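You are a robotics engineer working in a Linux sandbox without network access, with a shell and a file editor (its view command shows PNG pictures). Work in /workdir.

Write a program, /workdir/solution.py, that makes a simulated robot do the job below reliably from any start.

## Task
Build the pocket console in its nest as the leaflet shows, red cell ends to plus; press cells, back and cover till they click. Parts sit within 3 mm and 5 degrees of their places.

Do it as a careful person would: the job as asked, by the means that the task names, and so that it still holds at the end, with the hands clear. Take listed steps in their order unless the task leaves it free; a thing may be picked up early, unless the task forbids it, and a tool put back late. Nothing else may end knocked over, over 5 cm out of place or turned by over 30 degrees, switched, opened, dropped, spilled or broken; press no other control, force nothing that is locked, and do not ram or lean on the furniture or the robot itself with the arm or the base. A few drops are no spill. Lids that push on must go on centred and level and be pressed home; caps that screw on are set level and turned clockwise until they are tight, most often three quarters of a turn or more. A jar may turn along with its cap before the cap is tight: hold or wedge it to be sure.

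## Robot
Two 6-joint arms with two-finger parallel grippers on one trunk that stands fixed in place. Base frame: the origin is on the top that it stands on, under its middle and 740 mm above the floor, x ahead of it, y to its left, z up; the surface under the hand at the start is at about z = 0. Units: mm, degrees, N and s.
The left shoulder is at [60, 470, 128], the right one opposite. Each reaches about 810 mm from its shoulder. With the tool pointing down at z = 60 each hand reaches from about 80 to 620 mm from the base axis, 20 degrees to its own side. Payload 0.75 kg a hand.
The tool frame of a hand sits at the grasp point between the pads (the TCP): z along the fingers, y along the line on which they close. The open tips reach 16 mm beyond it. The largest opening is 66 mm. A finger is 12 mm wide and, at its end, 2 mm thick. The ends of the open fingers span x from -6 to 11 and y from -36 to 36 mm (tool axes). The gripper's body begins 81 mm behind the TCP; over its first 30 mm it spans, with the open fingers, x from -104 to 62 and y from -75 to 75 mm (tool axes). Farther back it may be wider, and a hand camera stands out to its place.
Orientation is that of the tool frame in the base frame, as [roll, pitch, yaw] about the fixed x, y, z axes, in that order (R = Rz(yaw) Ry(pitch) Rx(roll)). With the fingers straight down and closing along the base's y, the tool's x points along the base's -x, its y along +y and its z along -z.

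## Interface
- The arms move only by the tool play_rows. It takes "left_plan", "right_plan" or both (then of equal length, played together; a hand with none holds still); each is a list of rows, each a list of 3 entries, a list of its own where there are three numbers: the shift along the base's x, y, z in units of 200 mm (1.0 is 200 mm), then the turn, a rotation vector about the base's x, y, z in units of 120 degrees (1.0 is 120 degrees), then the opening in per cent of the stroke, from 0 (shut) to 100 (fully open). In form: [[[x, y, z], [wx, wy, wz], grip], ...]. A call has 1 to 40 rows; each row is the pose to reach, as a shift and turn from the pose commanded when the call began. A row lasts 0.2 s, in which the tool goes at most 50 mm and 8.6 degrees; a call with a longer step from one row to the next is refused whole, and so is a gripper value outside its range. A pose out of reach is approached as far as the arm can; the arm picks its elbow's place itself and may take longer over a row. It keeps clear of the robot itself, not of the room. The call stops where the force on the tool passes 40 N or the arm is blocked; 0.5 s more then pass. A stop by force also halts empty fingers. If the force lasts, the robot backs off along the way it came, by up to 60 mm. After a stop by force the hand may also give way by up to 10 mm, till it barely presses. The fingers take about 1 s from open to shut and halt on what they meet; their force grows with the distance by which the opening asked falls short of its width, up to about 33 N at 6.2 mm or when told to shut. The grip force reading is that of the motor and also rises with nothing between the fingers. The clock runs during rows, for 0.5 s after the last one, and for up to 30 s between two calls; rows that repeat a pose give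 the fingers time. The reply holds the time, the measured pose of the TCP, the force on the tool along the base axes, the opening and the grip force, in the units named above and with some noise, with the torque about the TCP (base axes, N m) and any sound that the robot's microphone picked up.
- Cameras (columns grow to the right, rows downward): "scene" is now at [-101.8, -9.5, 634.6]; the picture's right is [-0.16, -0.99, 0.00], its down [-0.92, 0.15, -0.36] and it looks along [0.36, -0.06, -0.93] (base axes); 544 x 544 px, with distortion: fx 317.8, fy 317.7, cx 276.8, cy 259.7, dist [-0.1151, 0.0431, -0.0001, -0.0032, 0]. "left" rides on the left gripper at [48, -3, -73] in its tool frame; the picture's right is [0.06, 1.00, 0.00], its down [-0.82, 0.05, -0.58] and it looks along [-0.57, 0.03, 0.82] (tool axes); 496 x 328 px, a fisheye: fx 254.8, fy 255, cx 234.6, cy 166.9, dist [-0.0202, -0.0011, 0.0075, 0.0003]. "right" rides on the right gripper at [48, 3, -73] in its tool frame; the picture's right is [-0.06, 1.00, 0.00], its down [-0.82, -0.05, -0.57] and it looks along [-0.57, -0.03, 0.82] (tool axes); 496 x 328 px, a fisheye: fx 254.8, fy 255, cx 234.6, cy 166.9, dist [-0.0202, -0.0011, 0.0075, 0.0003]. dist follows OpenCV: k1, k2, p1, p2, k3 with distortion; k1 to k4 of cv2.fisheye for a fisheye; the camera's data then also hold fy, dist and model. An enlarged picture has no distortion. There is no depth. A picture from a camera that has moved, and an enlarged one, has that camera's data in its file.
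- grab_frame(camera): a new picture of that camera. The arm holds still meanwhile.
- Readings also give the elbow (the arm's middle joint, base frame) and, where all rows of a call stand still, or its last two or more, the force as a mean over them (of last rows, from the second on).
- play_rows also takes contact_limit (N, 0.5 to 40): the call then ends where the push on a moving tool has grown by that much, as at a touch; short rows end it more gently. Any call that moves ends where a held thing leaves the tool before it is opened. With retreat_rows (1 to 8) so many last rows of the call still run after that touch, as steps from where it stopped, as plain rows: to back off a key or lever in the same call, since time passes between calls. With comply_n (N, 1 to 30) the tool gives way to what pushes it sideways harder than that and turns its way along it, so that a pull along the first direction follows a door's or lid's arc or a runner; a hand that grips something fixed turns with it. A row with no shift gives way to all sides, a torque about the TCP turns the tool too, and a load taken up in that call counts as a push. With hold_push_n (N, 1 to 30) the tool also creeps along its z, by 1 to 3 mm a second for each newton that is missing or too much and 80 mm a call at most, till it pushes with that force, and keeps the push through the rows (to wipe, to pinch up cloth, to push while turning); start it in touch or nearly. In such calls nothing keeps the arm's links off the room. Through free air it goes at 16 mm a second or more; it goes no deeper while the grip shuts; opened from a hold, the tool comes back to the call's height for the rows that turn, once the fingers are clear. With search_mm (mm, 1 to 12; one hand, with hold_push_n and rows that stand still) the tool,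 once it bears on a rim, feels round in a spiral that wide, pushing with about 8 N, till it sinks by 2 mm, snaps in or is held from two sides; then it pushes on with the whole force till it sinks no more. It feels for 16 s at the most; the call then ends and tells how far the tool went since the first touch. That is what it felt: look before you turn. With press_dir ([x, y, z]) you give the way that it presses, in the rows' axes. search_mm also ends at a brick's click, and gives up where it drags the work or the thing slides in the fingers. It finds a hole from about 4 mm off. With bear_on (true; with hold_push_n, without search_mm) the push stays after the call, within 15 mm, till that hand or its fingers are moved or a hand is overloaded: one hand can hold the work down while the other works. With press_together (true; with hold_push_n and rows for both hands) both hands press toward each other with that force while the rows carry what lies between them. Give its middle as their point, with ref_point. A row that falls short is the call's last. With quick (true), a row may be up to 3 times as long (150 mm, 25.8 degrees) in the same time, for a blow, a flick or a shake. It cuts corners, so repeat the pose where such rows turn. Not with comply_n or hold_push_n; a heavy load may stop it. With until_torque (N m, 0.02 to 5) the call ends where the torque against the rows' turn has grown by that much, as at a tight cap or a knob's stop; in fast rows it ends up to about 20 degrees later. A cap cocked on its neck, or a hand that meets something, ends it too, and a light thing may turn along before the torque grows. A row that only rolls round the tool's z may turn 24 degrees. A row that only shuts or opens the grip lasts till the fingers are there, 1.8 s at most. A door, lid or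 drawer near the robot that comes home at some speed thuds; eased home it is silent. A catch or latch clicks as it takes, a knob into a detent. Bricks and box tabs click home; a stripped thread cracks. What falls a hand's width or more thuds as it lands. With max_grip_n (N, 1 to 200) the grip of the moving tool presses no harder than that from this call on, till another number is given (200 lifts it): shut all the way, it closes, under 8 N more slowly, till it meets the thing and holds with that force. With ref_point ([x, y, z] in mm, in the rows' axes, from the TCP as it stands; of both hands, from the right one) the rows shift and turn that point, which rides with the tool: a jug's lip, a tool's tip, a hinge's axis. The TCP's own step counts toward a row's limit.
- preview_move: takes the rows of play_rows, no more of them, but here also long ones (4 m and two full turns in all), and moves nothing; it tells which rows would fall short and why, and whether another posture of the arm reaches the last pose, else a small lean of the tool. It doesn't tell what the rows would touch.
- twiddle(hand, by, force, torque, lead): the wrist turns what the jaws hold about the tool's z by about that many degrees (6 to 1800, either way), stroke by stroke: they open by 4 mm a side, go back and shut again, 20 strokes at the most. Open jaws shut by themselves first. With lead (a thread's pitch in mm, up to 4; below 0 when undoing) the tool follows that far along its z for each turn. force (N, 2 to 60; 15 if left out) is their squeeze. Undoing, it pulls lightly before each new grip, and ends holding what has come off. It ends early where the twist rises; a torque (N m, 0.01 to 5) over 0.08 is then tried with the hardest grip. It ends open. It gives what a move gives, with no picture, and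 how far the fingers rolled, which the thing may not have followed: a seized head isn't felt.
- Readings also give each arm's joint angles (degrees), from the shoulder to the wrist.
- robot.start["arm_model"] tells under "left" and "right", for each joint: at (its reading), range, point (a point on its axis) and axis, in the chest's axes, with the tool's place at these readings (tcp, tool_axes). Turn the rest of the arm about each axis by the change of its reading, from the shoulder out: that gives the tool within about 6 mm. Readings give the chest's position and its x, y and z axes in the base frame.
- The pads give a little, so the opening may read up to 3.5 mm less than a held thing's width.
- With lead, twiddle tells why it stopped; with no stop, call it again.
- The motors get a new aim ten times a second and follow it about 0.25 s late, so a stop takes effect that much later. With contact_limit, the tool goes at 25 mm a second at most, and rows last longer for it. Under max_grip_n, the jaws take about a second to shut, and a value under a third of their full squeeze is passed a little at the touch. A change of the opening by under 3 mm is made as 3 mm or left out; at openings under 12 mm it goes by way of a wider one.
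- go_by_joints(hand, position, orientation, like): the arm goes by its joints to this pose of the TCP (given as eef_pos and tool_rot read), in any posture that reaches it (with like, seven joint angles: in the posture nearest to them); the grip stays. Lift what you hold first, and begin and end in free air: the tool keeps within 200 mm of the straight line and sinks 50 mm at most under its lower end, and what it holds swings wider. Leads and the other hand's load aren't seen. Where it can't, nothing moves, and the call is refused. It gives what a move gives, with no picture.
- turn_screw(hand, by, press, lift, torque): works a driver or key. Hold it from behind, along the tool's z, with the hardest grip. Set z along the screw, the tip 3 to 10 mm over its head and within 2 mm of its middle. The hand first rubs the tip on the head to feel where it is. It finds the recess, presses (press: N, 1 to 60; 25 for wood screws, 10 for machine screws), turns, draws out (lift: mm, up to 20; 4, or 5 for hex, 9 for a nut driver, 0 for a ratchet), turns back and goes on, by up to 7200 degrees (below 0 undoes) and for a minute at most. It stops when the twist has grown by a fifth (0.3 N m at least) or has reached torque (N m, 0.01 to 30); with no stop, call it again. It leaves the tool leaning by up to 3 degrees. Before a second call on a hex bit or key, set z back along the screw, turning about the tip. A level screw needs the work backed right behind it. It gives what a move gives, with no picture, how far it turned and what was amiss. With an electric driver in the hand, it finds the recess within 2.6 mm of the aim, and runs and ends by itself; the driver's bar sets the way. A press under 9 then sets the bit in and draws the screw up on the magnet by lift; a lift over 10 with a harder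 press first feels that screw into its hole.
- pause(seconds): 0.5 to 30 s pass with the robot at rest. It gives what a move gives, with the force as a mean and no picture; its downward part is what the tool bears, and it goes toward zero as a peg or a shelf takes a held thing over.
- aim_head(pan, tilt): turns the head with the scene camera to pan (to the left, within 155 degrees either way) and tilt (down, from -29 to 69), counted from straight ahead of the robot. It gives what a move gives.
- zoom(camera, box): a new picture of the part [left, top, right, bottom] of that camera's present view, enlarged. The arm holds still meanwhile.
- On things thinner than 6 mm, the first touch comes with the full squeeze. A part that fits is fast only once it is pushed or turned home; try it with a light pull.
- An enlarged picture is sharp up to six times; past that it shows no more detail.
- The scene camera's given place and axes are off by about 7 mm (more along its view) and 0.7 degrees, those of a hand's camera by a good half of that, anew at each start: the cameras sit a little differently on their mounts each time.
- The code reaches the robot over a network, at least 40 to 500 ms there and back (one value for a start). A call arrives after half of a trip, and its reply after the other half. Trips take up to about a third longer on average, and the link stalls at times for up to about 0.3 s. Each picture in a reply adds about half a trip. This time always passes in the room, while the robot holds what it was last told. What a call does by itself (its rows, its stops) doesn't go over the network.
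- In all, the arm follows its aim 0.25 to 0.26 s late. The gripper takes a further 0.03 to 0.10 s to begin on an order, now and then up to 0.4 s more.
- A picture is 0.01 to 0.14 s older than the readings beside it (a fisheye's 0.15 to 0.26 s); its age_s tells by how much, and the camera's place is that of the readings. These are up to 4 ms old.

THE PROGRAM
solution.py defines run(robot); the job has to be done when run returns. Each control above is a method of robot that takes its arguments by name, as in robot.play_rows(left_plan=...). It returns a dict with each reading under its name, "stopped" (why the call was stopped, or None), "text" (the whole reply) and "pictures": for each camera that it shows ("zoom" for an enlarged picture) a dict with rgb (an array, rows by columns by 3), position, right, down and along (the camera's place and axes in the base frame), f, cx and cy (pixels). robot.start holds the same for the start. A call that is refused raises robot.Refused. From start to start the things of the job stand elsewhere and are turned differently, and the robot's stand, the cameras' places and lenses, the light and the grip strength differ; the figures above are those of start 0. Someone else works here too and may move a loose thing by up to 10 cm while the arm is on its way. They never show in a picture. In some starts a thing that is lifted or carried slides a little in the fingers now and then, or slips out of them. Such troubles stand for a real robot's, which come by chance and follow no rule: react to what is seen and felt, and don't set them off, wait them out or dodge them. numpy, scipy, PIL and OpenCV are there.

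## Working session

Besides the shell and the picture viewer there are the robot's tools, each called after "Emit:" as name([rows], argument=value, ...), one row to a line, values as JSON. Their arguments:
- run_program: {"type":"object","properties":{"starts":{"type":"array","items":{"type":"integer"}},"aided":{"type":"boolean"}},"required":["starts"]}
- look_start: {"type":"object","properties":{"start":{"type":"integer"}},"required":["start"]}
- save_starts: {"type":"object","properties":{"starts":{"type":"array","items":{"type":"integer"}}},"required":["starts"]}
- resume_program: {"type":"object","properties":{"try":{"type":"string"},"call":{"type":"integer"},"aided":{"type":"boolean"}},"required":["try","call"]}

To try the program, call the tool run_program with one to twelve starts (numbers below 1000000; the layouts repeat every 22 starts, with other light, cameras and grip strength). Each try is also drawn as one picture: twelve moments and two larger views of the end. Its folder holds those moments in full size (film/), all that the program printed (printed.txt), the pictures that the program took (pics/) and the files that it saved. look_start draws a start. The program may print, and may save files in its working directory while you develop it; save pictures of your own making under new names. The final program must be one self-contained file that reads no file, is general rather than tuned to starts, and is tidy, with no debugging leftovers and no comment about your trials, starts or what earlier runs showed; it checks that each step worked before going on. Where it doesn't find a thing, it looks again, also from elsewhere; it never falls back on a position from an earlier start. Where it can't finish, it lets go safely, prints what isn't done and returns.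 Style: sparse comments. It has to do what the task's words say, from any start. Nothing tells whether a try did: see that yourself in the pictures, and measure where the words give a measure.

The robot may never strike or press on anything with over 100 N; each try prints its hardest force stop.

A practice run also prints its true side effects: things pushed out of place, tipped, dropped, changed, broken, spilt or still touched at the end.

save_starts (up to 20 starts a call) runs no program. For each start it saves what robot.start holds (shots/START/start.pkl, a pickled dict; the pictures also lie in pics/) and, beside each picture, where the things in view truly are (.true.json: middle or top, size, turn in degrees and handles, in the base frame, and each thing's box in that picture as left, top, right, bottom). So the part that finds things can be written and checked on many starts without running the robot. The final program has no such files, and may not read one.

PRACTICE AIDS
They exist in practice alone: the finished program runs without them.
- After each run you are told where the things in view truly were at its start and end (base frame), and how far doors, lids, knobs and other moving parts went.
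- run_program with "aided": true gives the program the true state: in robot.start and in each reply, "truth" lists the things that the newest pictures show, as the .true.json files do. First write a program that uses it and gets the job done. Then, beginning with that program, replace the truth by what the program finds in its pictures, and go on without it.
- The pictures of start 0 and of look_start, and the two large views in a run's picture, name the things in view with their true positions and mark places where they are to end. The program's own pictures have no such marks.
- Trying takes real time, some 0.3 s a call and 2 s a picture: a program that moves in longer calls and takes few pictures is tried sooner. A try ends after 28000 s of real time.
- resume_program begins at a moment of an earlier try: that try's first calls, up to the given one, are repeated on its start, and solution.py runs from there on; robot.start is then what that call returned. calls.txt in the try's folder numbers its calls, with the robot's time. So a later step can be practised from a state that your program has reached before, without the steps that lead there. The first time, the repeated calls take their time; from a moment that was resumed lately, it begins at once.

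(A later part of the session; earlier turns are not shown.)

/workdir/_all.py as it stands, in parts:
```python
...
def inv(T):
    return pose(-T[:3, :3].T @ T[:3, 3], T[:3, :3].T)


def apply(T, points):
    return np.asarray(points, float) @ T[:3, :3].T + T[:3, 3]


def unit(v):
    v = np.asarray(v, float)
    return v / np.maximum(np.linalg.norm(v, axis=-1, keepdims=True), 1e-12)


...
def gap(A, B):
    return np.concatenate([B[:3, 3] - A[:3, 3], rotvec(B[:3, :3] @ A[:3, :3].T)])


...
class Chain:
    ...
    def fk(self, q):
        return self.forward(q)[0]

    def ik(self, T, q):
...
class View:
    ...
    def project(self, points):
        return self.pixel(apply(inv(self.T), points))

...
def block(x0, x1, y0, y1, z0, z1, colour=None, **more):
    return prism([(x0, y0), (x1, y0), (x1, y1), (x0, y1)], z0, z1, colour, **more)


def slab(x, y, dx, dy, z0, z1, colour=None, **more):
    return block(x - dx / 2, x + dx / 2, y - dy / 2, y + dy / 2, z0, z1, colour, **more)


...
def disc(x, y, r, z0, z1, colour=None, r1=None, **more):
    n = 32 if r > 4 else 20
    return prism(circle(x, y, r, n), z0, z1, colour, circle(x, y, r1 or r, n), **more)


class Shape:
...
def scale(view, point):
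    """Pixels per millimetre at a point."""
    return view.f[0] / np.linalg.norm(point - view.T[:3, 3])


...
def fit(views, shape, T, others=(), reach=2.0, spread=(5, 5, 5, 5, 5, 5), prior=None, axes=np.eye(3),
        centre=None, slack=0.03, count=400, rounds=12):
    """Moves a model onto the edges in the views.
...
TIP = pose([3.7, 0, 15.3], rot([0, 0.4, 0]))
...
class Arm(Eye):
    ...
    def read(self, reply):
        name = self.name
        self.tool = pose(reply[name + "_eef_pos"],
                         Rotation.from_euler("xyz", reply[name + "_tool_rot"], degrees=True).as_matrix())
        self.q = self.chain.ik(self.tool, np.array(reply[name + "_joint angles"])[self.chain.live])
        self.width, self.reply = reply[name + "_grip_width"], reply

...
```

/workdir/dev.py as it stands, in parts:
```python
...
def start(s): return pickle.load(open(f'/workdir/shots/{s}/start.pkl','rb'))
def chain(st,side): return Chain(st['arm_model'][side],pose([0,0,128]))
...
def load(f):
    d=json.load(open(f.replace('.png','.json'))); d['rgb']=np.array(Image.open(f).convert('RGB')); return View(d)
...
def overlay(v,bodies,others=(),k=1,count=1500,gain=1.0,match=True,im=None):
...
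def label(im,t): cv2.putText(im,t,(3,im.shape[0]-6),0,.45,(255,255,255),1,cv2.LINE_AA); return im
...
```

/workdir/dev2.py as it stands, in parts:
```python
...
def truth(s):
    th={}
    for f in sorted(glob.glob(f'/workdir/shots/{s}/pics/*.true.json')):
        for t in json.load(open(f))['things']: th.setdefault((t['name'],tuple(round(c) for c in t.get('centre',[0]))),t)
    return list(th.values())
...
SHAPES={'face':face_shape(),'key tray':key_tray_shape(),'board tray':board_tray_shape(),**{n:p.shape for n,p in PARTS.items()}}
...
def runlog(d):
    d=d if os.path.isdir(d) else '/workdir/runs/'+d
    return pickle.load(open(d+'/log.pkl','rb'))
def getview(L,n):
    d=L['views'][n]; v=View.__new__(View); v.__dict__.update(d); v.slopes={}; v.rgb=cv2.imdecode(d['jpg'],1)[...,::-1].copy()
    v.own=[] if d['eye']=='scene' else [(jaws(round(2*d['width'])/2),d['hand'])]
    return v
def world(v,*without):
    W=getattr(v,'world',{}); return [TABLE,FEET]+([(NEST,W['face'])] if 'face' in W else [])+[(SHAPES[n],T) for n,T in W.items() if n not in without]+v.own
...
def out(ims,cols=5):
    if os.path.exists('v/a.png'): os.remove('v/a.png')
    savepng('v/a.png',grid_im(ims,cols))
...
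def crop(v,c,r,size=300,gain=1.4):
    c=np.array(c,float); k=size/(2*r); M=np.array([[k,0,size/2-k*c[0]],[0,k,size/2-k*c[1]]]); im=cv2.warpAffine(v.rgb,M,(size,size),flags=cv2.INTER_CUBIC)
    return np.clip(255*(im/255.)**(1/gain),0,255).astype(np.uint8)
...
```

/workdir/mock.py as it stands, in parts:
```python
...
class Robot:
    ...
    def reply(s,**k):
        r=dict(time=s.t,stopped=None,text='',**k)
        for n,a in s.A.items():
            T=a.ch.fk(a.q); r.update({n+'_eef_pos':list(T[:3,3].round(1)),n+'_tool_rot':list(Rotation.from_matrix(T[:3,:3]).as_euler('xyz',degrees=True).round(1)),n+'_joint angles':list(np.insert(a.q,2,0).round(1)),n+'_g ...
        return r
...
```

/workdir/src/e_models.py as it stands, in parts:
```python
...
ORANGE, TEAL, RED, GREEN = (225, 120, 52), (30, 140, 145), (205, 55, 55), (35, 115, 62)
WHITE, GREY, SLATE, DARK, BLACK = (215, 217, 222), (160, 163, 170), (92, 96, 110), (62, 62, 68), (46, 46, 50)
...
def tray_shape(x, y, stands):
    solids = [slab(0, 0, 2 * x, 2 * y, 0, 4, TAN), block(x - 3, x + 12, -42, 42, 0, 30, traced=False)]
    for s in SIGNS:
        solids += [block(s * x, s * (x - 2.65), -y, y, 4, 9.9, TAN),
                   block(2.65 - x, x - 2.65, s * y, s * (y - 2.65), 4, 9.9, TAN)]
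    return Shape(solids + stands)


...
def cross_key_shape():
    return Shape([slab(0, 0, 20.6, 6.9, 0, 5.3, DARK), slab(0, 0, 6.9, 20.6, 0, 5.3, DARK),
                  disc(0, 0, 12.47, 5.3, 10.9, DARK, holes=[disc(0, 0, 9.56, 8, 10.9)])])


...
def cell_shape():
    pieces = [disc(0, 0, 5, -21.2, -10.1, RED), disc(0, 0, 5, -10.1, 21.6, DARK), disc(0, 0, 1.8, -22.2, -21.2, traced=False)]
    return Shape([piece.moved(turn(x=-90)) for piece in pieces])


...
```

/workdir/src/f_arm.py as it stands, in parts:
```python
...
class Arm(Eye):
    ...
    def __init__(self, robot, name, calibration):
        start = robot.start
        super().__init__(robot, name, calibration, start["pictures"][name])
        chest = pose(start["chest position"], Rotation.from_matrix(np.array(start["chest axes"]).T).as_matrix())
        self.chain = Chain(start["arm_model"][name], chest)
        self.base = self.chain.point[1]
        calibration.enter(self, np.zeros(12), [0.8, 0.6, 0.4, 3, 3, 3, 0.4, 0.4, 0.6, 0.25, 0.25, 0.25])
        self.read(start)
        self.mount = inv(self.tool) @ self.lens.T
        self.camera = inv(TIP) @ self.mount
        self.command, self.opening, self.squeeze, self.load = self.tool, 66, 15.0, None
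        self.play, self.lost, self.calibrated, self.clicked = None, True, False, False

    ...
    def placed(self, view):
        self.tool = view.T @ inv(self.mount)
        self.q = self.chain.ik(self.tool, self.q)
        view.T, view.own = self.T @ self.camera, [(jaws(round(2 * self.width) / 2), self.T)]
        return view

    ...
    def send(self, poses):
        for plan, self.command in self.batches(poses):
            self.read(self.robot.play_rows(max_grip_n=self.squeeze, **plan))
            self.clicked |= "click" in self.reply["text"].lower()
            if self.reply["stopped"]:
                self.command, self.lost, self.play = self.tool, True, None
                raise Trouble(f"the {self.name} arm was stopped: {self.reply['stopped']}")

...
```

```bash
cd /workdir && cat mock.py dev2.py; ls runs | tail -30; head -20 runs/019_start8/calls.txt; nproc
```

```text
"""python mock.py START [file]: runs solution.py on a crude local robot"""
import sys,os,pickle,json,glob,time,copy
import numpy as np
S=int(sys.argv[1]); path=os.path.abspath(sys.argv[2] if len(sys.argv)>2 else 'solution.py')
os.makedirs(f'/workdir/mockrun/{S}',exist_ok=True); os.chdir(f'/workdir/mockrun/{S}')
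for f in glob.glob('*'): os.remove(f)
exec(compile(''.join(open(f).read() for f in sorted(glob.glob('/workdir/src/[a-g]_*.py'))),'mocksrc','exec'))
rng=np.random.default_rng(S)
class Robot:
    class Refused(Exception): pass
    def __init__(s):
        s.start=st=pickle.load(open(f'/workdir/shots/{S}/start.pkl','rb')); s.t=0.0; s.n=0
        th={}
        for f in sorted(glob.glob(f'/workdir/shots/{S}/pics/*.true.json')):
            for t in json.load(open(f))['things']:
                if abs(t['centre'][1])<450: th[t['name']]=t
        P=lambda n:shift(*th[n]['centre'][:2])@turn(z=th[n]['yaw']+90)
        class Fx: pass
        s.fx=[Fx(),Fx(),Fx()]
        for f,T in zip(s.fx,(P('console face') if 'console face' in th else shift(170,-30),P('screen module')@shift(-52,-46),P('console main board')@shift(-2,0))): f.T=T
        s.parts=parts_list(*s.fx); s.static=[TABLE,FEET,(face_shape(),s.fx[0].T),(nest_shape(),s.fx[0].T),(key_tray_shape(),s.fx[1].T),(board_tray_shape(),s.fx[2].T)]
        s.pose={}
        for p in s.parts:
            if p.on: s.pose[p]=p.T
            if p.name=='back': s.pose[p]=P('console back')@shift(z=4)
            if not p.on:
                t=[v for k,v in th.items() if p.name.split()[0] in k][0]; best=None
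                for az in range(0,360,15):
                    T=shift(*t['centre'])@turn(z=az)@turn(y=t['tilt'])@turn(z=t['yaw']-az)@shift(*-p.shape.middle)
                    c=min(sh.clearance(apply(inv(B)@T,p.points),3) for sh,B in s.static)+rng.random()*.2
                    if best is None or c>best[0]: best=c,T
                s.pose[p]=best[1]; s.fall(p,False)
        s.A={}
        for n in('left','right'):
            a=Fx(); a.ch=Chain(st['arm_model'][n],shift(z=128)); a.cmd=pose(st[n+'_eef_pos'],Rotation.from_euler('xyz',st[n+'_tool_rot'],degrees=True).as_matrix())
            a.qc=a.ch.ik(a.cmd,np.array(st[n+'_joint angles'])[a.ch.live]); a.q=a.qc.copy(); a.off=rng.normal(size=6)*[.5,.4,.3,2.5,2.5,2.5]; a.w=66.; a.held=None; a.jit=np.zeros(3); a.mid=np.zeros(6); a.bias=rng.normal(size=6)*[.03,.1,.07,.03,.05,.05]; a.band=np.array([.28,1,.5,.14,.25,.15])*(1+rng.normal(size=6)*.12); s.solid=True
            a.cam=inv(a.cmd@TIP)@View(st['pictures'][n]).T; a.true=nudge(a.cam,rng.normal(size=6)*[2,2,2,.3,.3,.3]); s.A[n]=a
        s.head=View(st['pictures']['scene']).T; s.head_true=nudge(s.head,rng.normal(size=6)*[4,4,5,.4,.4,.4])
    def others(s,p): return s.static+[(o.shape,T) for o,T in s.pose.items() if o is not p]
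    def fall(s,p,right=True):
        T=s.pose[p]
        if right:
            goal=(s.pose[p.base] if p.base in s.pose else p.base.T)@p.seat; d=gap(goal,p.like(T,goal))
            if np.linalg.norm(d[:2])<1.3 and abs(d[2])<3 and np.linalg.norm(d[3:])<25: s.pose[p]=p.like(goal,T); return
        if right and lean(T)<32: m=apply(T,p.shape.middle); T=shift(*m)@pose(R=between(T[:3,2],[0,0,1]))@shift(*-m)@T
        c=lambda T:min(sh.clearance(apply(inv(B)@T,p.points),3) for sh,B in s.others(p)); k=0
        while c(T)<-.3 and k<8: T=shift(z=.2)@T; k+=1
        for _ in range(60):
            if c(shift(z=-.15)@T)<-.1: break
            T=shift(z=-max(.15,c(T)))@T
        s.pose[p]=T
    def hand(s,a): return a.ch.fk(a.q+a.off)@TIP
    def reply(s,**k):
        r=dict(time=s.t,stopped=None,text='',**k)
        for n,a in s.A.items():
            T=a.ch.fk(a.q); r.update({n+'_eef_pos':list(T[:3,3].round(1)),n+'_tool_rot':list(Rotation.from_matrix(T[:3,:3]).as_euler('xyz',degrees=True).round(1)),n+'_joint angles':list(np.insert(a.q,2,0).round(1)),n+'_grip_width':a.w,n+'_ft_force':[0,0,0],n+'_finger_force':0})
        return r
    def preview_move(s,**k): return {'text':'all reached'}
    def pause(s,seconds): s.t+=seconds; return s.reply()
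    def go_by_joints(s,hand,position,orientation,like):
        a=s.A[hand]; a.cmd=pose(position,Rotation.from_euler('xyz',orientation,degrees=True).as_matrix()); s.t+=1; return s.reply()
    def aim_head(s,pan,tilt): return s.reply()
    def play_rows(s,**k):
        n=[x for x in k if x.endswith('_plan')][0]; rows=k[n]; a=s.A[n[:-5]]; C=last=a.cmd; assert 1<=len(rows)<=40; json.dumps(k)
        click=False; turned=any(np.any(w) and np.abs(w).max()>1e-7 for _,w,_ in rows); size=min(1,.3+np.linalg.norm(rows[-1][0])*200/3)
        a.jit=rng.uniform(-.35,.35,3) if turned else np.clip(a.jit+rng.normal(size=3)*.07*size,-.4,.4); a.mid+=rng.normal(size=6)*.03-.1*a.mid
        for i,(d,w,g) in enumerate(rows):
            T=nudge(C,np.r_[np.array(d)*200,np.array(w)*120]); e=gap(last,T); last=T; assert np.linalg.norm(e[:3])<=50 and np.linalg.norm(e[3:])<=8.6 and 0<=g<=100
            a.qc=a.ch.ik(nudge(T,np.r_[0,0,0,a.jit]),a.qc); assert np.all(a.qc>a.ch.range[:,0]) and np.all(a.qc<a.ch.range[:,1]),a.qc
            r=np.linalg.norm((T[:3,3]-a.ch.point[1])[:2]); x=a.qc-a.q-np.array([0,-.5-.0015*r,-.3,0,.02,0])-a.mid-a.bias; ins=np.clip(x,-a.band,a.band)
            q0=a.q; dq=x-ins+(i==len(rows)-1)*(ins*np.array([.085,.03,.1,.2,.12,.2])+rng.normal(size=6)*.02); s.t+=.2
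            def clear(q):
                H=a.ch.fk(q+a.off)@TIP; pts=apply(H,hand_points(round(a.w))[0])
                if a.held: pts=np.vstack([pts,apply(H@a.rel,a.held.points)])
                return (min(sh.clearance(apply(inv(B),pts),1) for sh,B in s.others(a.held)) if s.solid else 1),H
            c0,H0=clear(q0); c,H=clear(q0+dq); a.q=q0+dq; drop=H0[2,3]-H[2,3]
            if c<-.08 and drop>0 and (drop<4 or c0<.3) and c<c0-.01:
                click=click or drop>15
                up=np.linalg.solve(a.ch.forward(q0)[1],[0,0,1,0,0,0])
                for z in np.linspace(0,drop,8)[1:]:
                    a.q=q0+dq+up*z; c,H=clear(a.q)
                    if c>=min(-.08,c0): break
            if a.held: s.pose[a.held]=H@a.rel
            if c<-1.2: print(f'  mock: t={s.t:.0f} overlap {c:.1f} at',H[:3,3].round(),a.held and a.held.name,[k for k,(sh,B) in enumerate(s.others(a.held)) if sh.clearance(apply(inv(B)@H,hand_points(round(a.w))[0]),1)<-1])
        a.cmd=last; s.t+=.7; g=round(g*.66); H=s.hand(a)
        if a.held and g>a.w: p=a.held; a.held=None; s.fall(p)
        if not a.held:
            for p,T in s.pose.items():
                L=apply(inv(H)@T,p.points); L=L[(abs(L[:,0])<5)&(L[:,2]<.1)&(L[:,2]>-25)&(abs(L[:,1])<a.w/2+1)]
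                if len(L) and np.ptp(L[:,1])>g: a.held=p; a.rel=shift(y=-(L[:,1].max()+L[:,1].min())/2)@inv(H)@T; a.w=np.ptp(L[:,1])-.3; s.pose[p]=H@a.rel; break
            else: a.w=float(g)
        r=s.reply(); r['text']='click'*bool(click); return r
    def render(s,camera,box=None):
        d=dict(s.start['pictures'][camera]); v=View(d); bodies=s.others(None)
        if camera=='scene': v.T,true=s.head,s.head_true
        else: a=s.A[camera]; v.T=a.ch.fk(a.q)@TIP@a.cam; true=s.hand(a)@a.true; bodies=bodies+[(jaws(round(a.w*2)/2),s.hand(a))]
        T0=v.T; v.T=np.eye(4)
        if box is not None:
            r=v.rays(np.array([box[:2],box[2:],[box[0],box[3]],[box[2],box[1]]])); r=r[:,:2]/r[:,2:]; lo,hi=r.min(0),r.max(0); N=300; f=N/(hi-lo).max()
            d=dict(rgb=np.zeros((N,N,3)),f=f,cx=-lo[0]*f,cy=-lo[1]*f,right=d['right'],down=d['down'],along=d['along'],position=d['position']); v=View(d)
        v.T=true; px=np.stack(np.meshgrid(np.arange(v.size[0]),np.arange(v.size[1])),-1).reshape(-1,2)
        px=px+rng.uniform(-.5,.5,px.shape); rays=v.rays(px); dist,col,_=cast(bodies,true[:3,3],rays); p=true[:3,3]+rays*np.minimum(dist,1e4)[:,None]
        col=np.where(np.isnan(col),np.where(np.abs(p[:,1:2])>360,60,150+14*np.sin(p[:,2:])*3),col)
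        d['rgb']=np.clip(cv2.GaussianBlur(col.reshape(v.size[1],v.size[0],3),(0,0),.8)+rng.normal(size=(v.size[1],v.size[0],3))*2,0,255).astype(np.uint8)
        d.update(position=T0[:3,3],right=T0[:3,0],down=T0[:3,1],along=T0[:3,2]); return d
    def grab_frame(s,camera): return {'pictures':{camera:s.render(camera)}}
    def zoom(s,camera,box): json.dumps(box); return {'pictures':{'zoom':s.render(camera,box)}}
r=Robot()
if len(sys.argv)>3: MOCK=r; exec(open('/workdir/'+sys.argv[3]).read()); sys.exit()
t0=time.time(); G={'MOCK':r}; exec(compile(open(path).read(),path,'exec'),G)
try: G['run'](r)
finally:
    print('sim',round(r.t),'real',round(time.time()-t0))
    for p in r.parts:
        goal=(r.pose[p.base] if p.base in r.pose else p.base.T)@p.seat; d=gap(goal,p.like(r.pose[p],goal))
        if np.abs(d[:3]).max()<15: print(p.name,d.round(1),end='; ')
import pickle,json,glob,sys,os,time
src=''.join(open(f).read() for f in sorted(glob.glob('/workdir/src/*.py')))
open('/workdir/_all.py','w').write(src)
_d=open('/workdir/dev.py').read()
exec(compile(src,'/workdir/_all.py','exec'))
exec(_d[_d.index('def start(s)'):])
_l=open('/workdir/exp/lib0.py').read(); exec(_l[_l.index('def pack('):_l.index('def jump(')])
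np.set_printoptions(precision=2,suppress=True,linewidth=200)
def truth(s):
    th={}
    for f in sorted(glob.glob(f'/workdir/shots/{s}/pics/*.true.json')):
        for t in json.load(open(f))['things']: th.setdefault((t['name'],tuple(round(c) for c in t.get('centre',[0]))),t)
    return list(th.values())
class Fx: pass
NAMES={'orange key':'round orange keycap','teal key':'round teal keycap','cross key':'cross keycap','speaker':'small speaker'}
PARTS={p.name:p for p in parts_list(Fx(),Fx(),Fx())}
SHAPES={'face':face_shape(),'key tray':key_tray_shape(),'board tray':board_tray_shape(),**{n:p.shape for n,p in PARTS.items()}}
NEST=nest_shape()
def runlog(d):
    d=d if os.path.isdir(d) else '/workdir/runs/'+d
    return pickle.load(open(d+'/log.pkl','rb'))
def getview(L,n):
    d=L['views'][n]; v=View.__new__(View); v.__dict__.update(d); v.slopes={}; v.rgb=cv2.imdecode(d['jpg'],1)[...,::-1].copy()
    v.own=[] if d['eye']=='scene' else [(jaws(round(2*d['width'])/2),d['hand'])]
    return v
def world(v,*without):
    W=getattr(v,'world',{}); return [TABLE,FEET]+([(NEST,W['face'])] if 'face' in W else [])+[(SHAPES[n],T) for n,T in W.items() if n not in without]+v.own
def show(run,ns,names=None,size=300,cols=5,gain=1.3,fits=True,count=250):
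    L=runlog(run) if isinstance(run,str) else run; ims=[]
    for n in ns:
        v=getview(L,n); F=[l for l in L['log'] if l['kind']=='fit' and n in l['views'] and l['name'] in SHAPES]
        k=size/v.size[0]; t=str(n)
        if F and fits:
            f=max(F,key=lambda l:l['score']); im=overlay(v,[(SHAPES[f['name']],f['T'])],world(v,f['name']),k=k,count=count,gain=gain); t+=f" {f['name'][:12]} {f['score']:.2f}"
        else: im=overlay(v,[],k=k,gain=gain)
        ims.append(label(im,t))
    return ims
def out(ims,cols=5):
    if os.path.exists('v/a.png'): os.remove('v/a.png')
    savepng('v/a.png',grid_im(ims,cols))
def trace(run,t0,t1,ref=None):
    L=runlog(run) if isinstance(run,str) else run; R=[l for l in L['log'] if l['kind']=='read' and t0<=l['t']<=t1]
    T0=R[0]['T']; C0=R[0]['cmd']; ref=T0[:3,3] if ref is None else np.array(ref)
    for l in R: print('%.0f'%l['t'],'at',l['T'][:3,3]-ref,'cmd',(l['cmd']@TIP)[:3,3]-(C0@TIP)[:3,3]+T0[:3,3]-ref,'rot',gap(T0,l['T'])[3:].round(1),'f',np.round(l['f']).astype(int),l['w'],l['ff'])
def crop(v,c,r,size=300,gain=1.4):
    c=np.array(c,float); k=size/(2*r); M=np.array([[k,0,size/2-k*c[0]],[0,k,size/2-k*c[1]]]); im=cv2.warpAffine(v.rgb,M,(size,size),flags=cv2.INTER_CUBIC)
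    return np.clip(255*(im/255.)**(1/gain),0,255).astype(np.uint8)
def trace2(run,t0,t1,ref,s=0,arm='right'):
    L=runlog(run) if isinstance(run,str) else run; ch=chain(start(s),arm); R=[l for l in L['log'] if l['kind']=='read' and l['arm']==arm and t0<=l['t']<=t1]; T0=R[0]['T']
    K=np.array([130.,130,227,78,100,20])
    for l in R:
        q=l['q']; T,J=ch.forward(q); J[:3]+=np.radians(np.cross(J[3:].T,T[:3,:3]@TIP[:3,3]).T); r=np.linalg.norm((T[:3,3]-ch.point[1])[:2])
        lag=ch.ik(l['cmd'],q)-q-[0,-.5-.0015*r,-.3,0,.02,0]
        print('%.0f'%l['t'],l['T'][:3,3]-ref,'lag',lag[:5],'rot',gap(T0,l['T'])[3:].round(1),'f',np.round(l['f']).astype(int),l['w'],l['ff'])
def scat(x,y,c,title='',size=350):
    im=np.full((size,size,3),255,np.uint8); x=np.asarray(x,float); y=np.asarray(y,float)
    X=25+(x-x.min())/np.ptp(x)*(size-35); Y=size-25-(y-y.min())/np.ptp(y)*(size-45)
    for a,b,k in zip(X,Y,c): cv2.circle(im,(int(a),int(b)),2,tuple(int(v) for v in k),-1)
    cv2.putText(im,f'{title} x {x.min():.0f}..{x.max():.0f} y {y.min():.0f}..{y.max():.0f}',(3,12),0,.42,(0,0,0)); return im
004_start9
005_start0
006_start0
007_start0
008_start0
008_start11
008_start6
009_start0
010_start17
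010_start7
011_start17
012_start17
012_start7
013_start17
014_start17
015_start17
016_start0
016_start17
016_start2
016_start7
017_start0
018_start0
018_start17
018_start4
018_start7
019_start13
019_start17
019_start5
019_start7
019_start8
1 1.2 s aim_head
2 1.6 s grab_frame
3 2.4 s grab_frame
4 3.2 s zoom
5 4.5 s grab_frame
6 5.3 s zoom
7 6.7 s grab_frame
8 7.7 s zoom
9 13.0 s play_rows
10 14.1 s go_by_joints
11 16.8 s play_rows
12 17.9 s go_by_joints
13 18.3 s zoom
14 18.9 s zoom
15 19.6 s zoom
16 20.3 s zoom
17 21.0 s zoom
18 21.6 s zoom
19 25.3 s play_rows
20 25.8 s zoom
2
```

```bash
cd /workdir && cat > t.py <<'E'
exec(open('dev2.py').read())
for run,s,arm in (('019_start8',8,'right'),('019_start13',13,'right'),('019_start5',5,'left'),('019_start7',7,'left')):
    L=runlog(run); st=start(s); ch=chain(st,arm)
    R=[l for l in L['log'] if l['kind']=='read' and l['arm']==arm]
    tm={}
    for r in R: tm[r['t']]=r
    A=[];y=[];first=[];seen=set();rots=[]
    for n,v in L['views'].items():
        if v['eye']!=arm or v['t'] not in tm: continue
        T0=ch.fk(tm[v['t']]['q']); T1=ch.fk(v['q'])
        A.append(np.c_[np.eye(3),T0[:3,:3]]); y.append(T1[:3,3]-T0[:3,3]); first.append(v['t'] not in seen); seen.add(v['t']); rots.append(gap(T0,T1)[3:])
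    A=np.array(A);y=np.array(y);first=np.array(first)
    x=np.linalg.lstsq(A.reshape(-1,6),y.ravel(),rcond=None)[0]; r=y-A@x
    print(run,len(y),x,'first rms',r[first].std(0),np.abs(r[first]).max(0),'later',r[~first].std(0),np.abs(r[~first]).max(0),'rot',np.std(rots,0),np.abs(rots).max(0))
E
python t.py
```

```text
019_start8 198 [-1.53 -0.47 -1.06 -1.43  0.53 -1.17] first rms [0.18 0.17 0.19] [0.57 0.47 0.88] later [0.21 0.21 0.23] [0.68 0.58 1.08] rot [0.05 0.05 0.05] [0.19 0.19 0.21]
019_start13 144 [ 1.44 -0.16 -0.95  1.21  0.53 -0.51] first rms [0.18 0.16 0.16] [0.43 0.49 0.5 ] later [0.17 0.17 0.16] [0.43 0.51 0.38] rot [0.05 0.04 0.04] [0.18 0.17 0.18]
019_start5 57 [-0.57 -1.6   0.3  -0.75  1.53  0.34] first rms [0.16 0.15 0.15] [0.41 0.4  0.47] later [0.15 0.13 0.17] [0.31 0.32 0.47] rot [0.07 0.03 0.03] [0.12 0.08 0.08]
019_start7 71 [-1.14  0.42  0.28 -1.1  -0.58  0.37] first rms [0.15 0.17 0.13] [0.31 0.51 0.3 ] later [0.13 0.16 0.13] [0.31 0.37 0.3 ] rot [0.04 0.03 0.03] [0.11 0.07 0.1 ]
```

```bash
cd /workdir && cat > t.py <<'E'
import pickle,re,collections,numpy as np
M=pickle.load(open('runs/019_start17/map.pkl','rb'))
C=collections.Counter(re.sub(r'-?[\d.]+','N',o['text']) for o in M)
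for t,n in C.most_common(8): print(n,t[:420])
C=collections.Counter((('no clear posture' in o['text']),'fall short' in o['steps']) for o in M if 'steps' in o); print(C)
print(pickle.load(open('selfcol.pkl','rb')))
E
python t.py; cat tune_cross.py | head -40; ls exp
```

```text
269 every row is in reach
226 right hand would fall short: row N (row N: the arm would meet the robot's body; short by N mm and N degrees; no clear posture reaches the last pose from here)
109 right hand would fall short: row N (row N: the arm would meet the robot's body; short by N mm and N degrees; no clear posture reaches the last pose from here; it does with the tool turned by [N, N, N] degrees about the base axes)
57 right hand would fall short: row N (row N: joint N at its end (N is at the shoulder); short by N mm and N degrees; another posture of the arm reaches the last pose)
15 right hand would fall short: row N (row N: joint N at its end (N is at the shoulder); short by N mm and N degrees; no clear posture reaches the last pose from here; it does with the tool turned by [N, N, N] degrees about the base axes)
14 right hand would fall short: row N (row N: joint N at its end (N is at the shoulder); short by N mm and N degrees; no clear posture reaches the last pose from here)
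9 right hand would fall short: row N (row N: the arm would meet the robot's body; short by N mm and N degrees; another posture of the arm reaches the last pose)
1 right hand would fall short: row N (row N: the arm can't take that pose from this posture; short by N mm and N degrees; no clear posture reaches the last pose from here)
Counter({(True, True): 72, (False, False): 55, (False, True): 13})
[  30.16420259   -6.28596148  -32.84110831  -30.94581462  131.70248561
   23.98405127   58.79621947  -41.625238    110.83411845  -90.24532386
   -6.97760845 -148.37832516  120.66334189  -12.68930738   32.51015774
 -107.6655767   168.23684634  -17.55796989  -21.51421723 -170.40222198
  121.31552901]
from dev2 import *
def cs(p):
    a,b,z0,r,z1,z2,h,zh=p
    return Shape([slab(0,0,2*a,2*b,z0,z1,DARK),slab(0,0,2*b,2*a,z0,z1,DARK),disc(0,0,r,z1,z2,DARK,holes=[disc(0,0,h,zh,z2)])])
p=np.array([10.1,3.25,0.35,12.47,5.5,10.9,9.56,8])
D=[]
for r,ns in (('019_start8',[21,23,27,47,66,68,72]),('019_start13',[19,21,32,34,43,45,37,38,49]),('018_start4',[119,121,123,143,145,165,167]),('018_start7',[93,95,97,105,107,118,120])):
    L=runlog(r)
    for n in ns:
        F=[l for l in L['log'] if l['kind']=='fit' and n in l['views'] and l['name']=='cross key']
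        if not F: continue
        v=getview(L,n); T=max(F,key=lambda l:l['score'])['T']; W=world(v,'cross key'); S=cs(p)
        T=fit([v],S,slide(v,S,T,W,4)[0],W,1.0,(3,3,3,4,4,.1)).T
        fs=[fit([v],S,T@turn(z=s),W,0.8,(1,1,1,2,2,5),count=300) for s in range(0,90,7)]
        fs.sort(key=lambda f:-f.evidence); sp=[wrap(heading(inv(fs[0].T)@f.T),90) for f in fs]
        other=[f.evidence for f,s in zip(fs,sp) if abs(s)>5]
        print(r,n,'%.2f ev %.1f next %.1f'%(fs[0].score,fs[0].evidence,other[0]),'spin %.1f'%wrap(heading(fs[0].T),90))
        D.append((r,n,fs[0].T))
pickle.dump(D,open('cross_views.pkl','wb'))
e0.py
e1.py
e10.py
e11.py
e12.py
e2.py
e3.py
e4.py
e5.py
e6.py
e7.py
e8.py
e9.py
lib0.py
log.py
```

```bash
cd /workdir && cat > t.py <<'E'
exec(open('dev2.py').read())
from scipy.optimize import minimize
M=pickle.load(open('runs/019_start17/map.pkl','rb')); ch=chain(start(17),'right'); base=ch.point[1]
M=[o for o in M if 'joint' not in o['text'] or 'another' in o['text']]
H=np.array([ch.fk(o['q'])@TIP for o in M]); ok=np.array(['no clear' not in o['text'] for o in M])
def lee(p):
    S=np.abs(p.reshape(-1,4)*[0,1,0,0])+p.reshape(-1,4)*[1,0,1,1]; S=np.vstack([S,S*[1,-1,1,1]])
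    c=np.einsum('nij,sj->nsi',H[:,:3,:3],S[:,:3])+H[:,None,:3,3]-[*base[:2],30]; c[...,2]=np.maximum(c[...,2],0)
    return (np.linalg.norm(c,axis=2)-S[:,3]).min(1)
def loss(p): return np.mean(np.logaddexp(0,-np.where(ok,1,-1)*lee(p)/2))+1e-6*np.sum(p**2)/10
P=np.array([(-6,33,-31,132),(24,59,-42,111),(-90,7,-148,121),(-13,32,-108,168),(-18,22,-170,121)],float)
import itertools
for idx in [(0,1,2,3,4),(0,2,3),(0,1,3),(0,3),(0,1,2,3)]:
    r=minimize(loss,P[list(idx)].ravel(),method='Powell',options=dict(maxfev=15000)); l=lee(r.x); bad=(l>0)!=ok
    print(idx,round(r.fun,3),bad.sum(),len(ok),'worst',np.sort(l[bad])[[0,1,-2,-1]].round(1),r.x.reshape(-1,4).round().astype(int).tolist())
E
OMP_NUM_THREADS=1 python t.py
```

```text
(0, 1, 2, 3, 4) 0.1 22 671 worst [-7.5 -6.6 10.2 16.2] [[-6, 34, -33, 132], [24, 59, -41, 111], [0, 0, 0, 0], [-13, 33, -108, 168], [-1, 0, -22, 121]]
(0, 2, 3) 0.108 26 671 worst [-8.9 -6.   7.8 13. ] [[-3, 35, -44, 140], [0, 0, 0, 0], [-14, 34, -108, 168]]
(0, 1, 3) 0.099 21 671 worst [-8.1 -6.9 10.7 16.2] [[-6, 33, -31, 132], [24, 59, -42, 111], [-13, 33, -108, 168]]
(0, 3) 0.108 26 671 worst [-9.1 -6.2  7.3 12.9] [[-4, 35, -46, 141], [-13, 34, -109, 168]]
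(0, 1, 2, 3) 0.099 22 671 worst [-8.1 -6.9 10.7 16.2] [[-6, 33, -31, 132], [24, 59, -42, 111], [0, 0, 0, 0], [-13, 33, -108, 168]]
```

```bash
cd /workdir && mkdir -p snap/c6 && cp src/*.py snap/c6/ && python - <<'E'
import re
def sub(f,a,b,n=1):
    s=open(f).read(); assert a in s,(f,a); open(f,'w').write(s.replace(a,b) if n==0 else s.replace(a,b,n))
f='src/e_models.py'
sub(f,'''    return Shape([slab(0, 0, 20.6, 6.9, 0, 5.3, DARK), slab(0, 0, 6.9, 20.6, 0, 5.3, DARK),
                  disc(0, 0, 12.47, 5.3, 10.9, DARK, holes=[disc(0, 0, 9.56, 8, 10.9)])])''',
'''    return Shape([slab(0, 0, 20.2, 6.26, 0.35, 5.02, DARK), slab(0, 0, 6.26, 20.2, 0.35, 5.02, DARK),
                  disc(0, 0, 12.47, 5.02, 11.02, DARK, holes=[disc(0, 0, 9.56, 8, 11.02)]),
                  disc(0, 0, 3, 0, 0.35, DARK, traced=False)])''')
sub(f,'''    pieces = [disc(0, 0, 5, -21.2, -10.1, RED), disc(0, 0, 5, -10.1, 21.6, DARK), disc(0, 0, 1.8, -22.2, -21.2, traced=False)]''',
'''    pieces = [disc(0, 0, 5, -21.2, -10.1, RED), disc(0, 0, 5, -10.1, 21.8, (66, 68, 80)),
              disc(0, 0, 4.9, 21.8, 21.85, WHITE), disc(0, 0, 1.8, -22.2, -21.2, traced=False)]''')
sub(f,'''block(x - 3, x + 12, -42, 42, 0, 30, traced=False)]''','''block(x - 2.65, x, -39, 39, 9.9, 30, traced=False)]''')
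f='src/f_arm.py'
sub(f,'''        self.tool = view.T @ inv(self.mount)
        self.q = self.chain.ik(self.tool, self.q)
''','')
sub(f,'''        self.mount = inv(self.tool) @ self.lens.T
        self.camera = inv(TIP) @ self.mount
''','''        self.camera = inv(self.tool @ TIP) @ self.lens.T
''')
sub(f,'''self.clicked |= "click" in self.reply["text"].lower()''','''self.clicked |= any(sound in self.reply["text"].lower() for sound in ("click", "snap"))''')
E
grep -n "cell\|SITS\|TEXT" runs/019_start5/say.txt | sed 's/  */ /g' | cut -c1-140 | head -30; grep -n "in hand" runs/019_start5/say.txt | sed 's/  */ /g' | cut -c1-170
```

```text
34: SITS board False [ 0.99 -0.66 1.75 0.13 0.19 0.04] [0.9, 0.91]
44: SITS board False [ 1.04 -0.33 1.32 -0.14 -1.07 0.1 ] [0.8, 0.79]
60: SITS board False [-0.26 0.02 1.85 0.72 0.71 -0.67] [0.75, 0.75]
106: SITS board False [-2.78 2.73 4.68 -1.34 -2.54 -0.06] [0.89, 0.49]
111: 292+0 #63 choose_grasp left far cell [0] -> (grip10/0 <0.0 0.0 -2.0 l180> 18)
118: 292+19 #66 pick left far cell [13] -> None
134: 286+66 #75 attempt far cell [53] -> !! the board is not made out
135: 355+0 #75 resting left far cell [0] -> <174.5 238.0 10.6 l3>
145: 372+16 #82 study far cell [175.94 235.89 23.97] [4] -> False
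153: 396+14 #92 study far cell [178.11 241.05 10.66] [3] -> False
157: 410+20 #98 study far cell [152.91 221.85 10.66] [3] -> False
165: 439+15 #108 study far cell [140.84 -84.72 20.1 ] [3] -> True
166: 372+81 #108 locate far cell [15] -> None
167: 453+0 #108 choose_grasp right far cell [0] -> !! there is no way to take hold of the far cell
168: 453+0 #108 pick right far cell [0] -> !! there is no way to take hold of the far cell
169: 372+81 #108 attempt far cell [15] -> !! there is no way to take hold of the far cell
171: 458+0 #108 choose_grasp right far cell [0] -> !! there is no way to take hold of the far cell
172: 458+0 #108 pick right far cell [0] -> !! there is no way to take hold of the far cell
173: 458+0 #108 attempt far cell [0] -> !! there is no way to take hold of the far cell
176: 286+172#108fit_in far cell [84] -> !! there is no way to take hold of the far cell
177:GAVE UP far cell there is no way to take hold of the far cell
178: 464+0 #108 choose_grasp left near cell [0] -> (grip10/0 <0.0 -0.3 -2.0 l170> 18)
185: 464+20 #111 pick left near cell [14] -> None
189: 459+30 #114 attempt near cell [16] -> !! the board is not made out
190: 492+0 #114 resting left near cell [0] -> <174.7 237.6 10.5 l2>
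192: TEXT heard: snap
198: 459+39 #115fit_in near cell [20] -> !! the left arm was stopped: stopped in row 3 (left hand): the force on the tool passed its limit a
199:GAVE UP near cell the left arm was stopped: stopped in row 3 (left hand): the force on the tool passed its limit at 52 N (the readings a
15: in hand #16 True [0.93, 0.93] [ 2.3 -0.15 0.07 0.31 -0.02 0.07] at [ 1.91 -0.14 -6.3 ] hold z -6.37 w 47.1
18: in hand #17 True [0.93, 0.93] [ 0.01 -0.01 0.02 -0.25 0.02 -0.07] at [ 1.92 -0.14 -6.28] hold z -6.37 w 47.1
21: in hand #20 True [0.92, 0.92] [-0.04 -0.02 -0.01 -0.05 0.02 0. ] at [ 1.88 -0.16 -6.29] hold z -6.37 w 47.1
24: in hand #21 True [0.91, 0.92] [ 0. -0. -0.11 0.24 0.12 0.06] at [ 1.88 -0.16 -6.4 ] hold z -6.37 w 47.1
66: in hand #51 True [0.84, 0.85] [ 0.49 -0.15 0.05 0.41 0.05 -0.72] at [ 0.48 -0.16 -6.39] hold z -6.44 w 47.1
69: in hand #52 True [0.93, 0.93] [-0.01 0.01 0.1 0.39 0.09 0.03] at [ 0.47 -0.15 -6.29] hold z -6.44 w 47.1
72: in hand #55 True [0.9, 0.91] [-0. 0. 0.01 -0.28 -0.07 0.02] at [ 0.47 -0.15 -6.28] hold z -6.44 w 47.1
75: in hand #56 True [0.9, 0.89] [ 0.03 0.02 -0.06 0.61 0.17 0.04] at [ 0.5 -0.13 -6.35] hold z -6.44 w 47.1
82: in hand #57 True [0.9, 0.91] [-0.1 0.14 -1.38 1.59 1.6 0.51] at [ 0.4 0.01 -7.73] hold z -7.62 w 47.1
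89: in hand #58 True [0.92, 0.91] [-0. 0.02 -0.21 0.21 0.2 0.03] at [ 0.4 0.03 -7.94] hold z -7.86 w 46.9
96: in hand #59 True [0.9, 0.91] [ 0.04 -0. -0.23 -0.02 0.37 0.01] at [ 0.44 0.03 -8.17] hold z -8.17 w 46.9
116: in hand #66 True [0.8, 0.76] [ 1.97 0.01 0.03 0. -0.44 0. ] at [ 3.3 0.01 -2.11] hold z -2.14 w 9.4
119: in hand #67 True [0.87, 0.86] [ 0.82 0.03 -1.48 -0. 2.76 -0.35] at [ 4.13 0.04 -3.59] hold z -3.59 w 9.4
121: in hand #70 True [0.79, 0.91] [ 0.03 -0.03 -0.06 0.01 0. 0.42] at [ 4.16 0.01 -3.65] hold z -3.59 w 9.4
125: in hand #73 True [0.81, 0.79] [ 1. -0.02 -1.57 -0.01 0.44 -0.25] at [ 5.16 -0.01 -5.22] hold z -5.14 w 9.4
183: in hand #111 True [0.37, 0.75, 0.75] [ 2.67 0.08 -0.02 -0.02 0.11 -0.09] at [ 1.96 0.07 -2.96] hold z -2.93 w 9.4
186: in hand #112 True [0.83, 0.83] [ 0.9 -0.06 -1.63 -0.05 1.61 -0.24] at [ 2.86 0.01 -4.59] hold z -4.6 w 9.4
```

```bash
cd /workdir && cat > t.py <<'E'
exec(open('dev2.py').read())
L=runlog('019_start5'); ims=[]
for n in (66,67,70,73,111,112):
    v=getview(L,n); name='far cell' if n<100 else 'near cell'; W=world(v,name); H=v.hand
    F=[l for l in L['log'] if l['kind']=='fit' and n in l['views'] and l['name']==name]
    loc=inv(H)@F[-1]['T']; res=[]
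    for z in (-0.5,-2,-3.5,-5):
        l=loc.copy(); d=unit(l[:3,3]-(inv(H)@v.T)[:3,3]); l[:3,3]+=d*(z-l[2,3])/d[2]
        f=fit([v],SHAPES[name],H@l,W,1.5,(3,.6,3,3,12,6),axes=H[:3,:3]); r=inv(H)@f.T
        res.append('%s p%.1f %.2f e%.0f'%(r[:3,3].round(1),np.degrees(np.arcsin(r[2,1])),f.score,f.evidence))
    print(n,' | '.join(res),'sd',np.sqrt(np.diag(f.doubt)))
    ims.append(label(overlay(v,[(SHAPES[name],f.T)],W,k=450/v.size[0],count=250,gain=1.4),str(n)))
out(ims[:3],3)
E
OMP_NUM_THREADS=1 python t.py
```

```text
66 [ 3.4  0.  -1.8] p-0.3 0.79 e42 | [ 5.1  0.1 -5. ] p-5.0 0.72 e32 | [ 5.1  0.1 -5. ] p-5.1 0.73 e33 | [ 5.1  0.1 -5.1] p-5.1 0.73 e33 sd [0.04 0.14 0.29 0.27 2.7  0.25]
67 [ 4.2  0.  -3.3] p-2.7 0.80 e44 | [ 4.2  0.  -3.4] p-2.8 0.78 e43 | [ 4.2  0.  -3.4] p-2.8 0.78 e44 | [ 4.2  0.  -3.4] p-2.8 0.79 e44 sd [0.04 0.15 0.31 0.32 2.63 0.14]
70 [ 4.2  0.  -3.4] p-2.8 0.81 e40 | [ 4.3  0.  -3.5] p-2.8 0.78 e38 | [ 4.3  0.  -3.5] p-2.8 0.77 e38 | [ 4.3 -0.  -3.5] p-2.8 0.76 e37 sd [0.05 0.16 0.29 0.32 2.74 0.14]
73 [ 4.1  0.1 -3.2] p-2.3 0.74 e32 | [ 4.1  0.1 -3.1] p-2.2 0.72 e30 | [ 4.   0.1 -3.1] p-2.1 0.73 e32 | [ 6.8 -0.2 -8.2] p-9.7 0.56 e12 sd [0.06 0.18 0.31 0.31 2.78 0.34]
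111 [ 4.3  0.  -6.8] p-14.7 0.70 e26 | [ 4.3 -0.  -6.9] p-14.8 0.73 e29 | [ 4.3  0.  -6.9] p-14.7 0.70 e26 | [ 4.3  0.  -7. ] p-14.8 0.69 e26 sd [0.05 0.2  0.26 0.2  2.58 0.23]
112 [ 2.9  0.  -4.3] p-12.4 0.78 e35 | [ 2.9  0.  -4.3] p-12.4 0.77 e35 | [ 2.9  0.  -4.3] p-12.4 0.77 e35 | [ 2.9  0.  -4.3] p-12.4 0.77 e35 sd [0.04 0.22 0.3  0.25 2.49 0.13]
```

View /workdir/v/a.png

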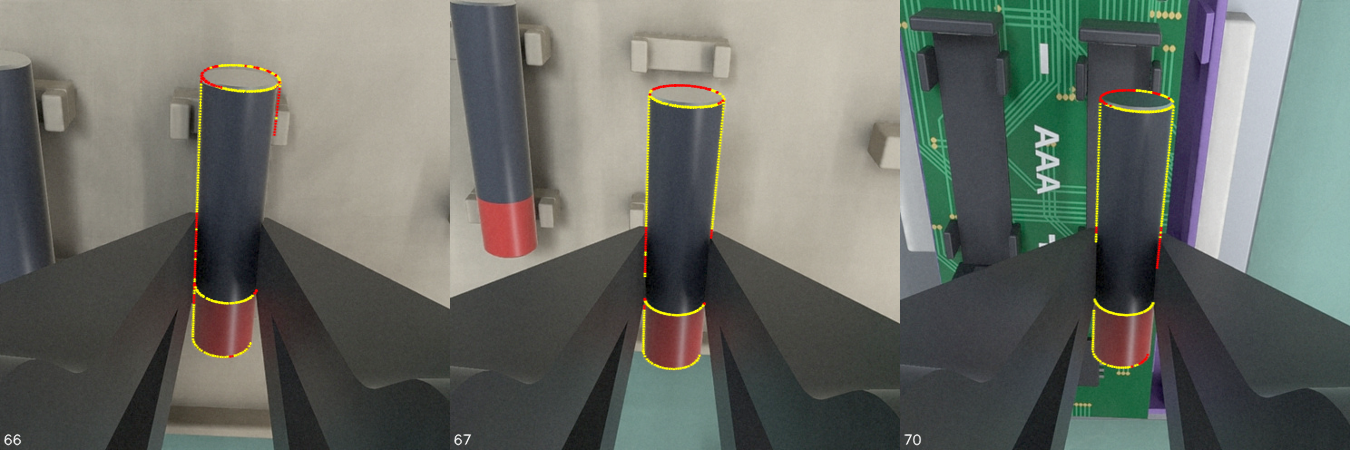

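```bash
cd /workdir && cat > t.py <<'E'
exec(open('dev2.py').read())
print([(t['name'],t['size'],t['centre']) for t in truth(5) if 'cell' in t['name']])
L=runlog('019_start5'); ims=[]
for n,v in L['views'].items():
    F=[l for l in L['log'] if l['kind']=='fit' and n in l['views'] and 'cell' in l['name']]
    if F: f=max(F,key=lambda l:l['score']); print(n,f['name'],round(f['score'],2),f['T'][:3,3].round(1),(inv(v['hand'])@f['T'])[:3,3].round(1),round(v['f'][0]),end=' | ')
for n in (65,67,110,112):
    v=getview(L,n); F=[l for l in L['log'] if l['kind']=='fit' and n in l['views'] and 'cell' in l['name']]; T=F[-1]['T']
    for y in (21.8,-21.2):
        p=apply(T,[0,y,0]); ims.append(label(crop(v,v.project(p),7.5*scale(v,p),300,1.5),str(n)))
out(ims,4)
E
OMP_NUM_THREADS=1 python t.py
```

```text
[('small cell', [44.0, 10.0, 10.0], [99.0, 152.0, 14.0]), ('small cell', [44.0, 10.0, 10.0], [67.0, 152.0, 14.0])]
65 far cell 0.9 [106.9 149.6  15.2] [ 2.   0.3 21.8] 837 | 66 far cell 0.8 [107.6 148.7  14.5] [ 3.1  0.  -1.4] 690 | 67 far cell 0.87 [108.5 143.6  40.6] [ 4.4  0.  -3.6] 678 | 70 far cell 0.91 [187.3 -32.3  67. ] [ 4.5  0.  -3.7] 663 | 73 far cell 0.81 [186.  -31.9  58.1] [ 5.4  0.  -5.1] 662 | 78 far cell 0.41 [173.5 229.9  19.2] [-2.6 -4.8 56.1] 374 | 80 far cell 0.41 [173.5 229.9  19.2] [-3.4 -3.6 54.8] 498 | 82 far cell 0.41 [173.5 229.9  19.2] [-0.1 -0.2 58.6] 489 | 88 far cell 0.33 [172.5 228.6  20.5] [  1.  -12.1  38.5] 365 | 90 far cell 0.33 [172.5 228.6  20.5] [-6.3 -1.3 39.5] 495 | 92 far cell 0.33 [172.5 228.6  20.5] [-1.2 -2.3 56. ] 489 | 94 far cell 0.49 [172.7 232.4  18.8] [-25.   11.2  37.9] 365 | 96 far cell 0.49 [172.7 232.4  18.8] [-1.2 -0.1 52.4] 497 | 98 far cell 0.49 [172.7 232.4  18.8] [ 2.4 -2.2 57.3] 488 | 104 far cell 0.73 [154.5 -65.6  16.5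] [-19.2  20.   49.8] 327 | 106 far cell 0.73 [154.5 -65.6  16.5] [-24.3  13.9  67.7] 454 | 108 far cell 0.73 [154.5 -65.6  16.5] [ 14.  -33.3  60.6] 445 | 110 near cell 0.79 [ 74.8 149.1  15.3] [ 0.6 -0.3 22.1] 846 | 111 near cell 0.75 [ 75.8 149.8  15.9] [ 2.7  0.1 -3.9] 697 | 112 near cell 0.83 [ 77.8 145.2  40.4] [ 3.2  0.  -4.7] 680 | 
```

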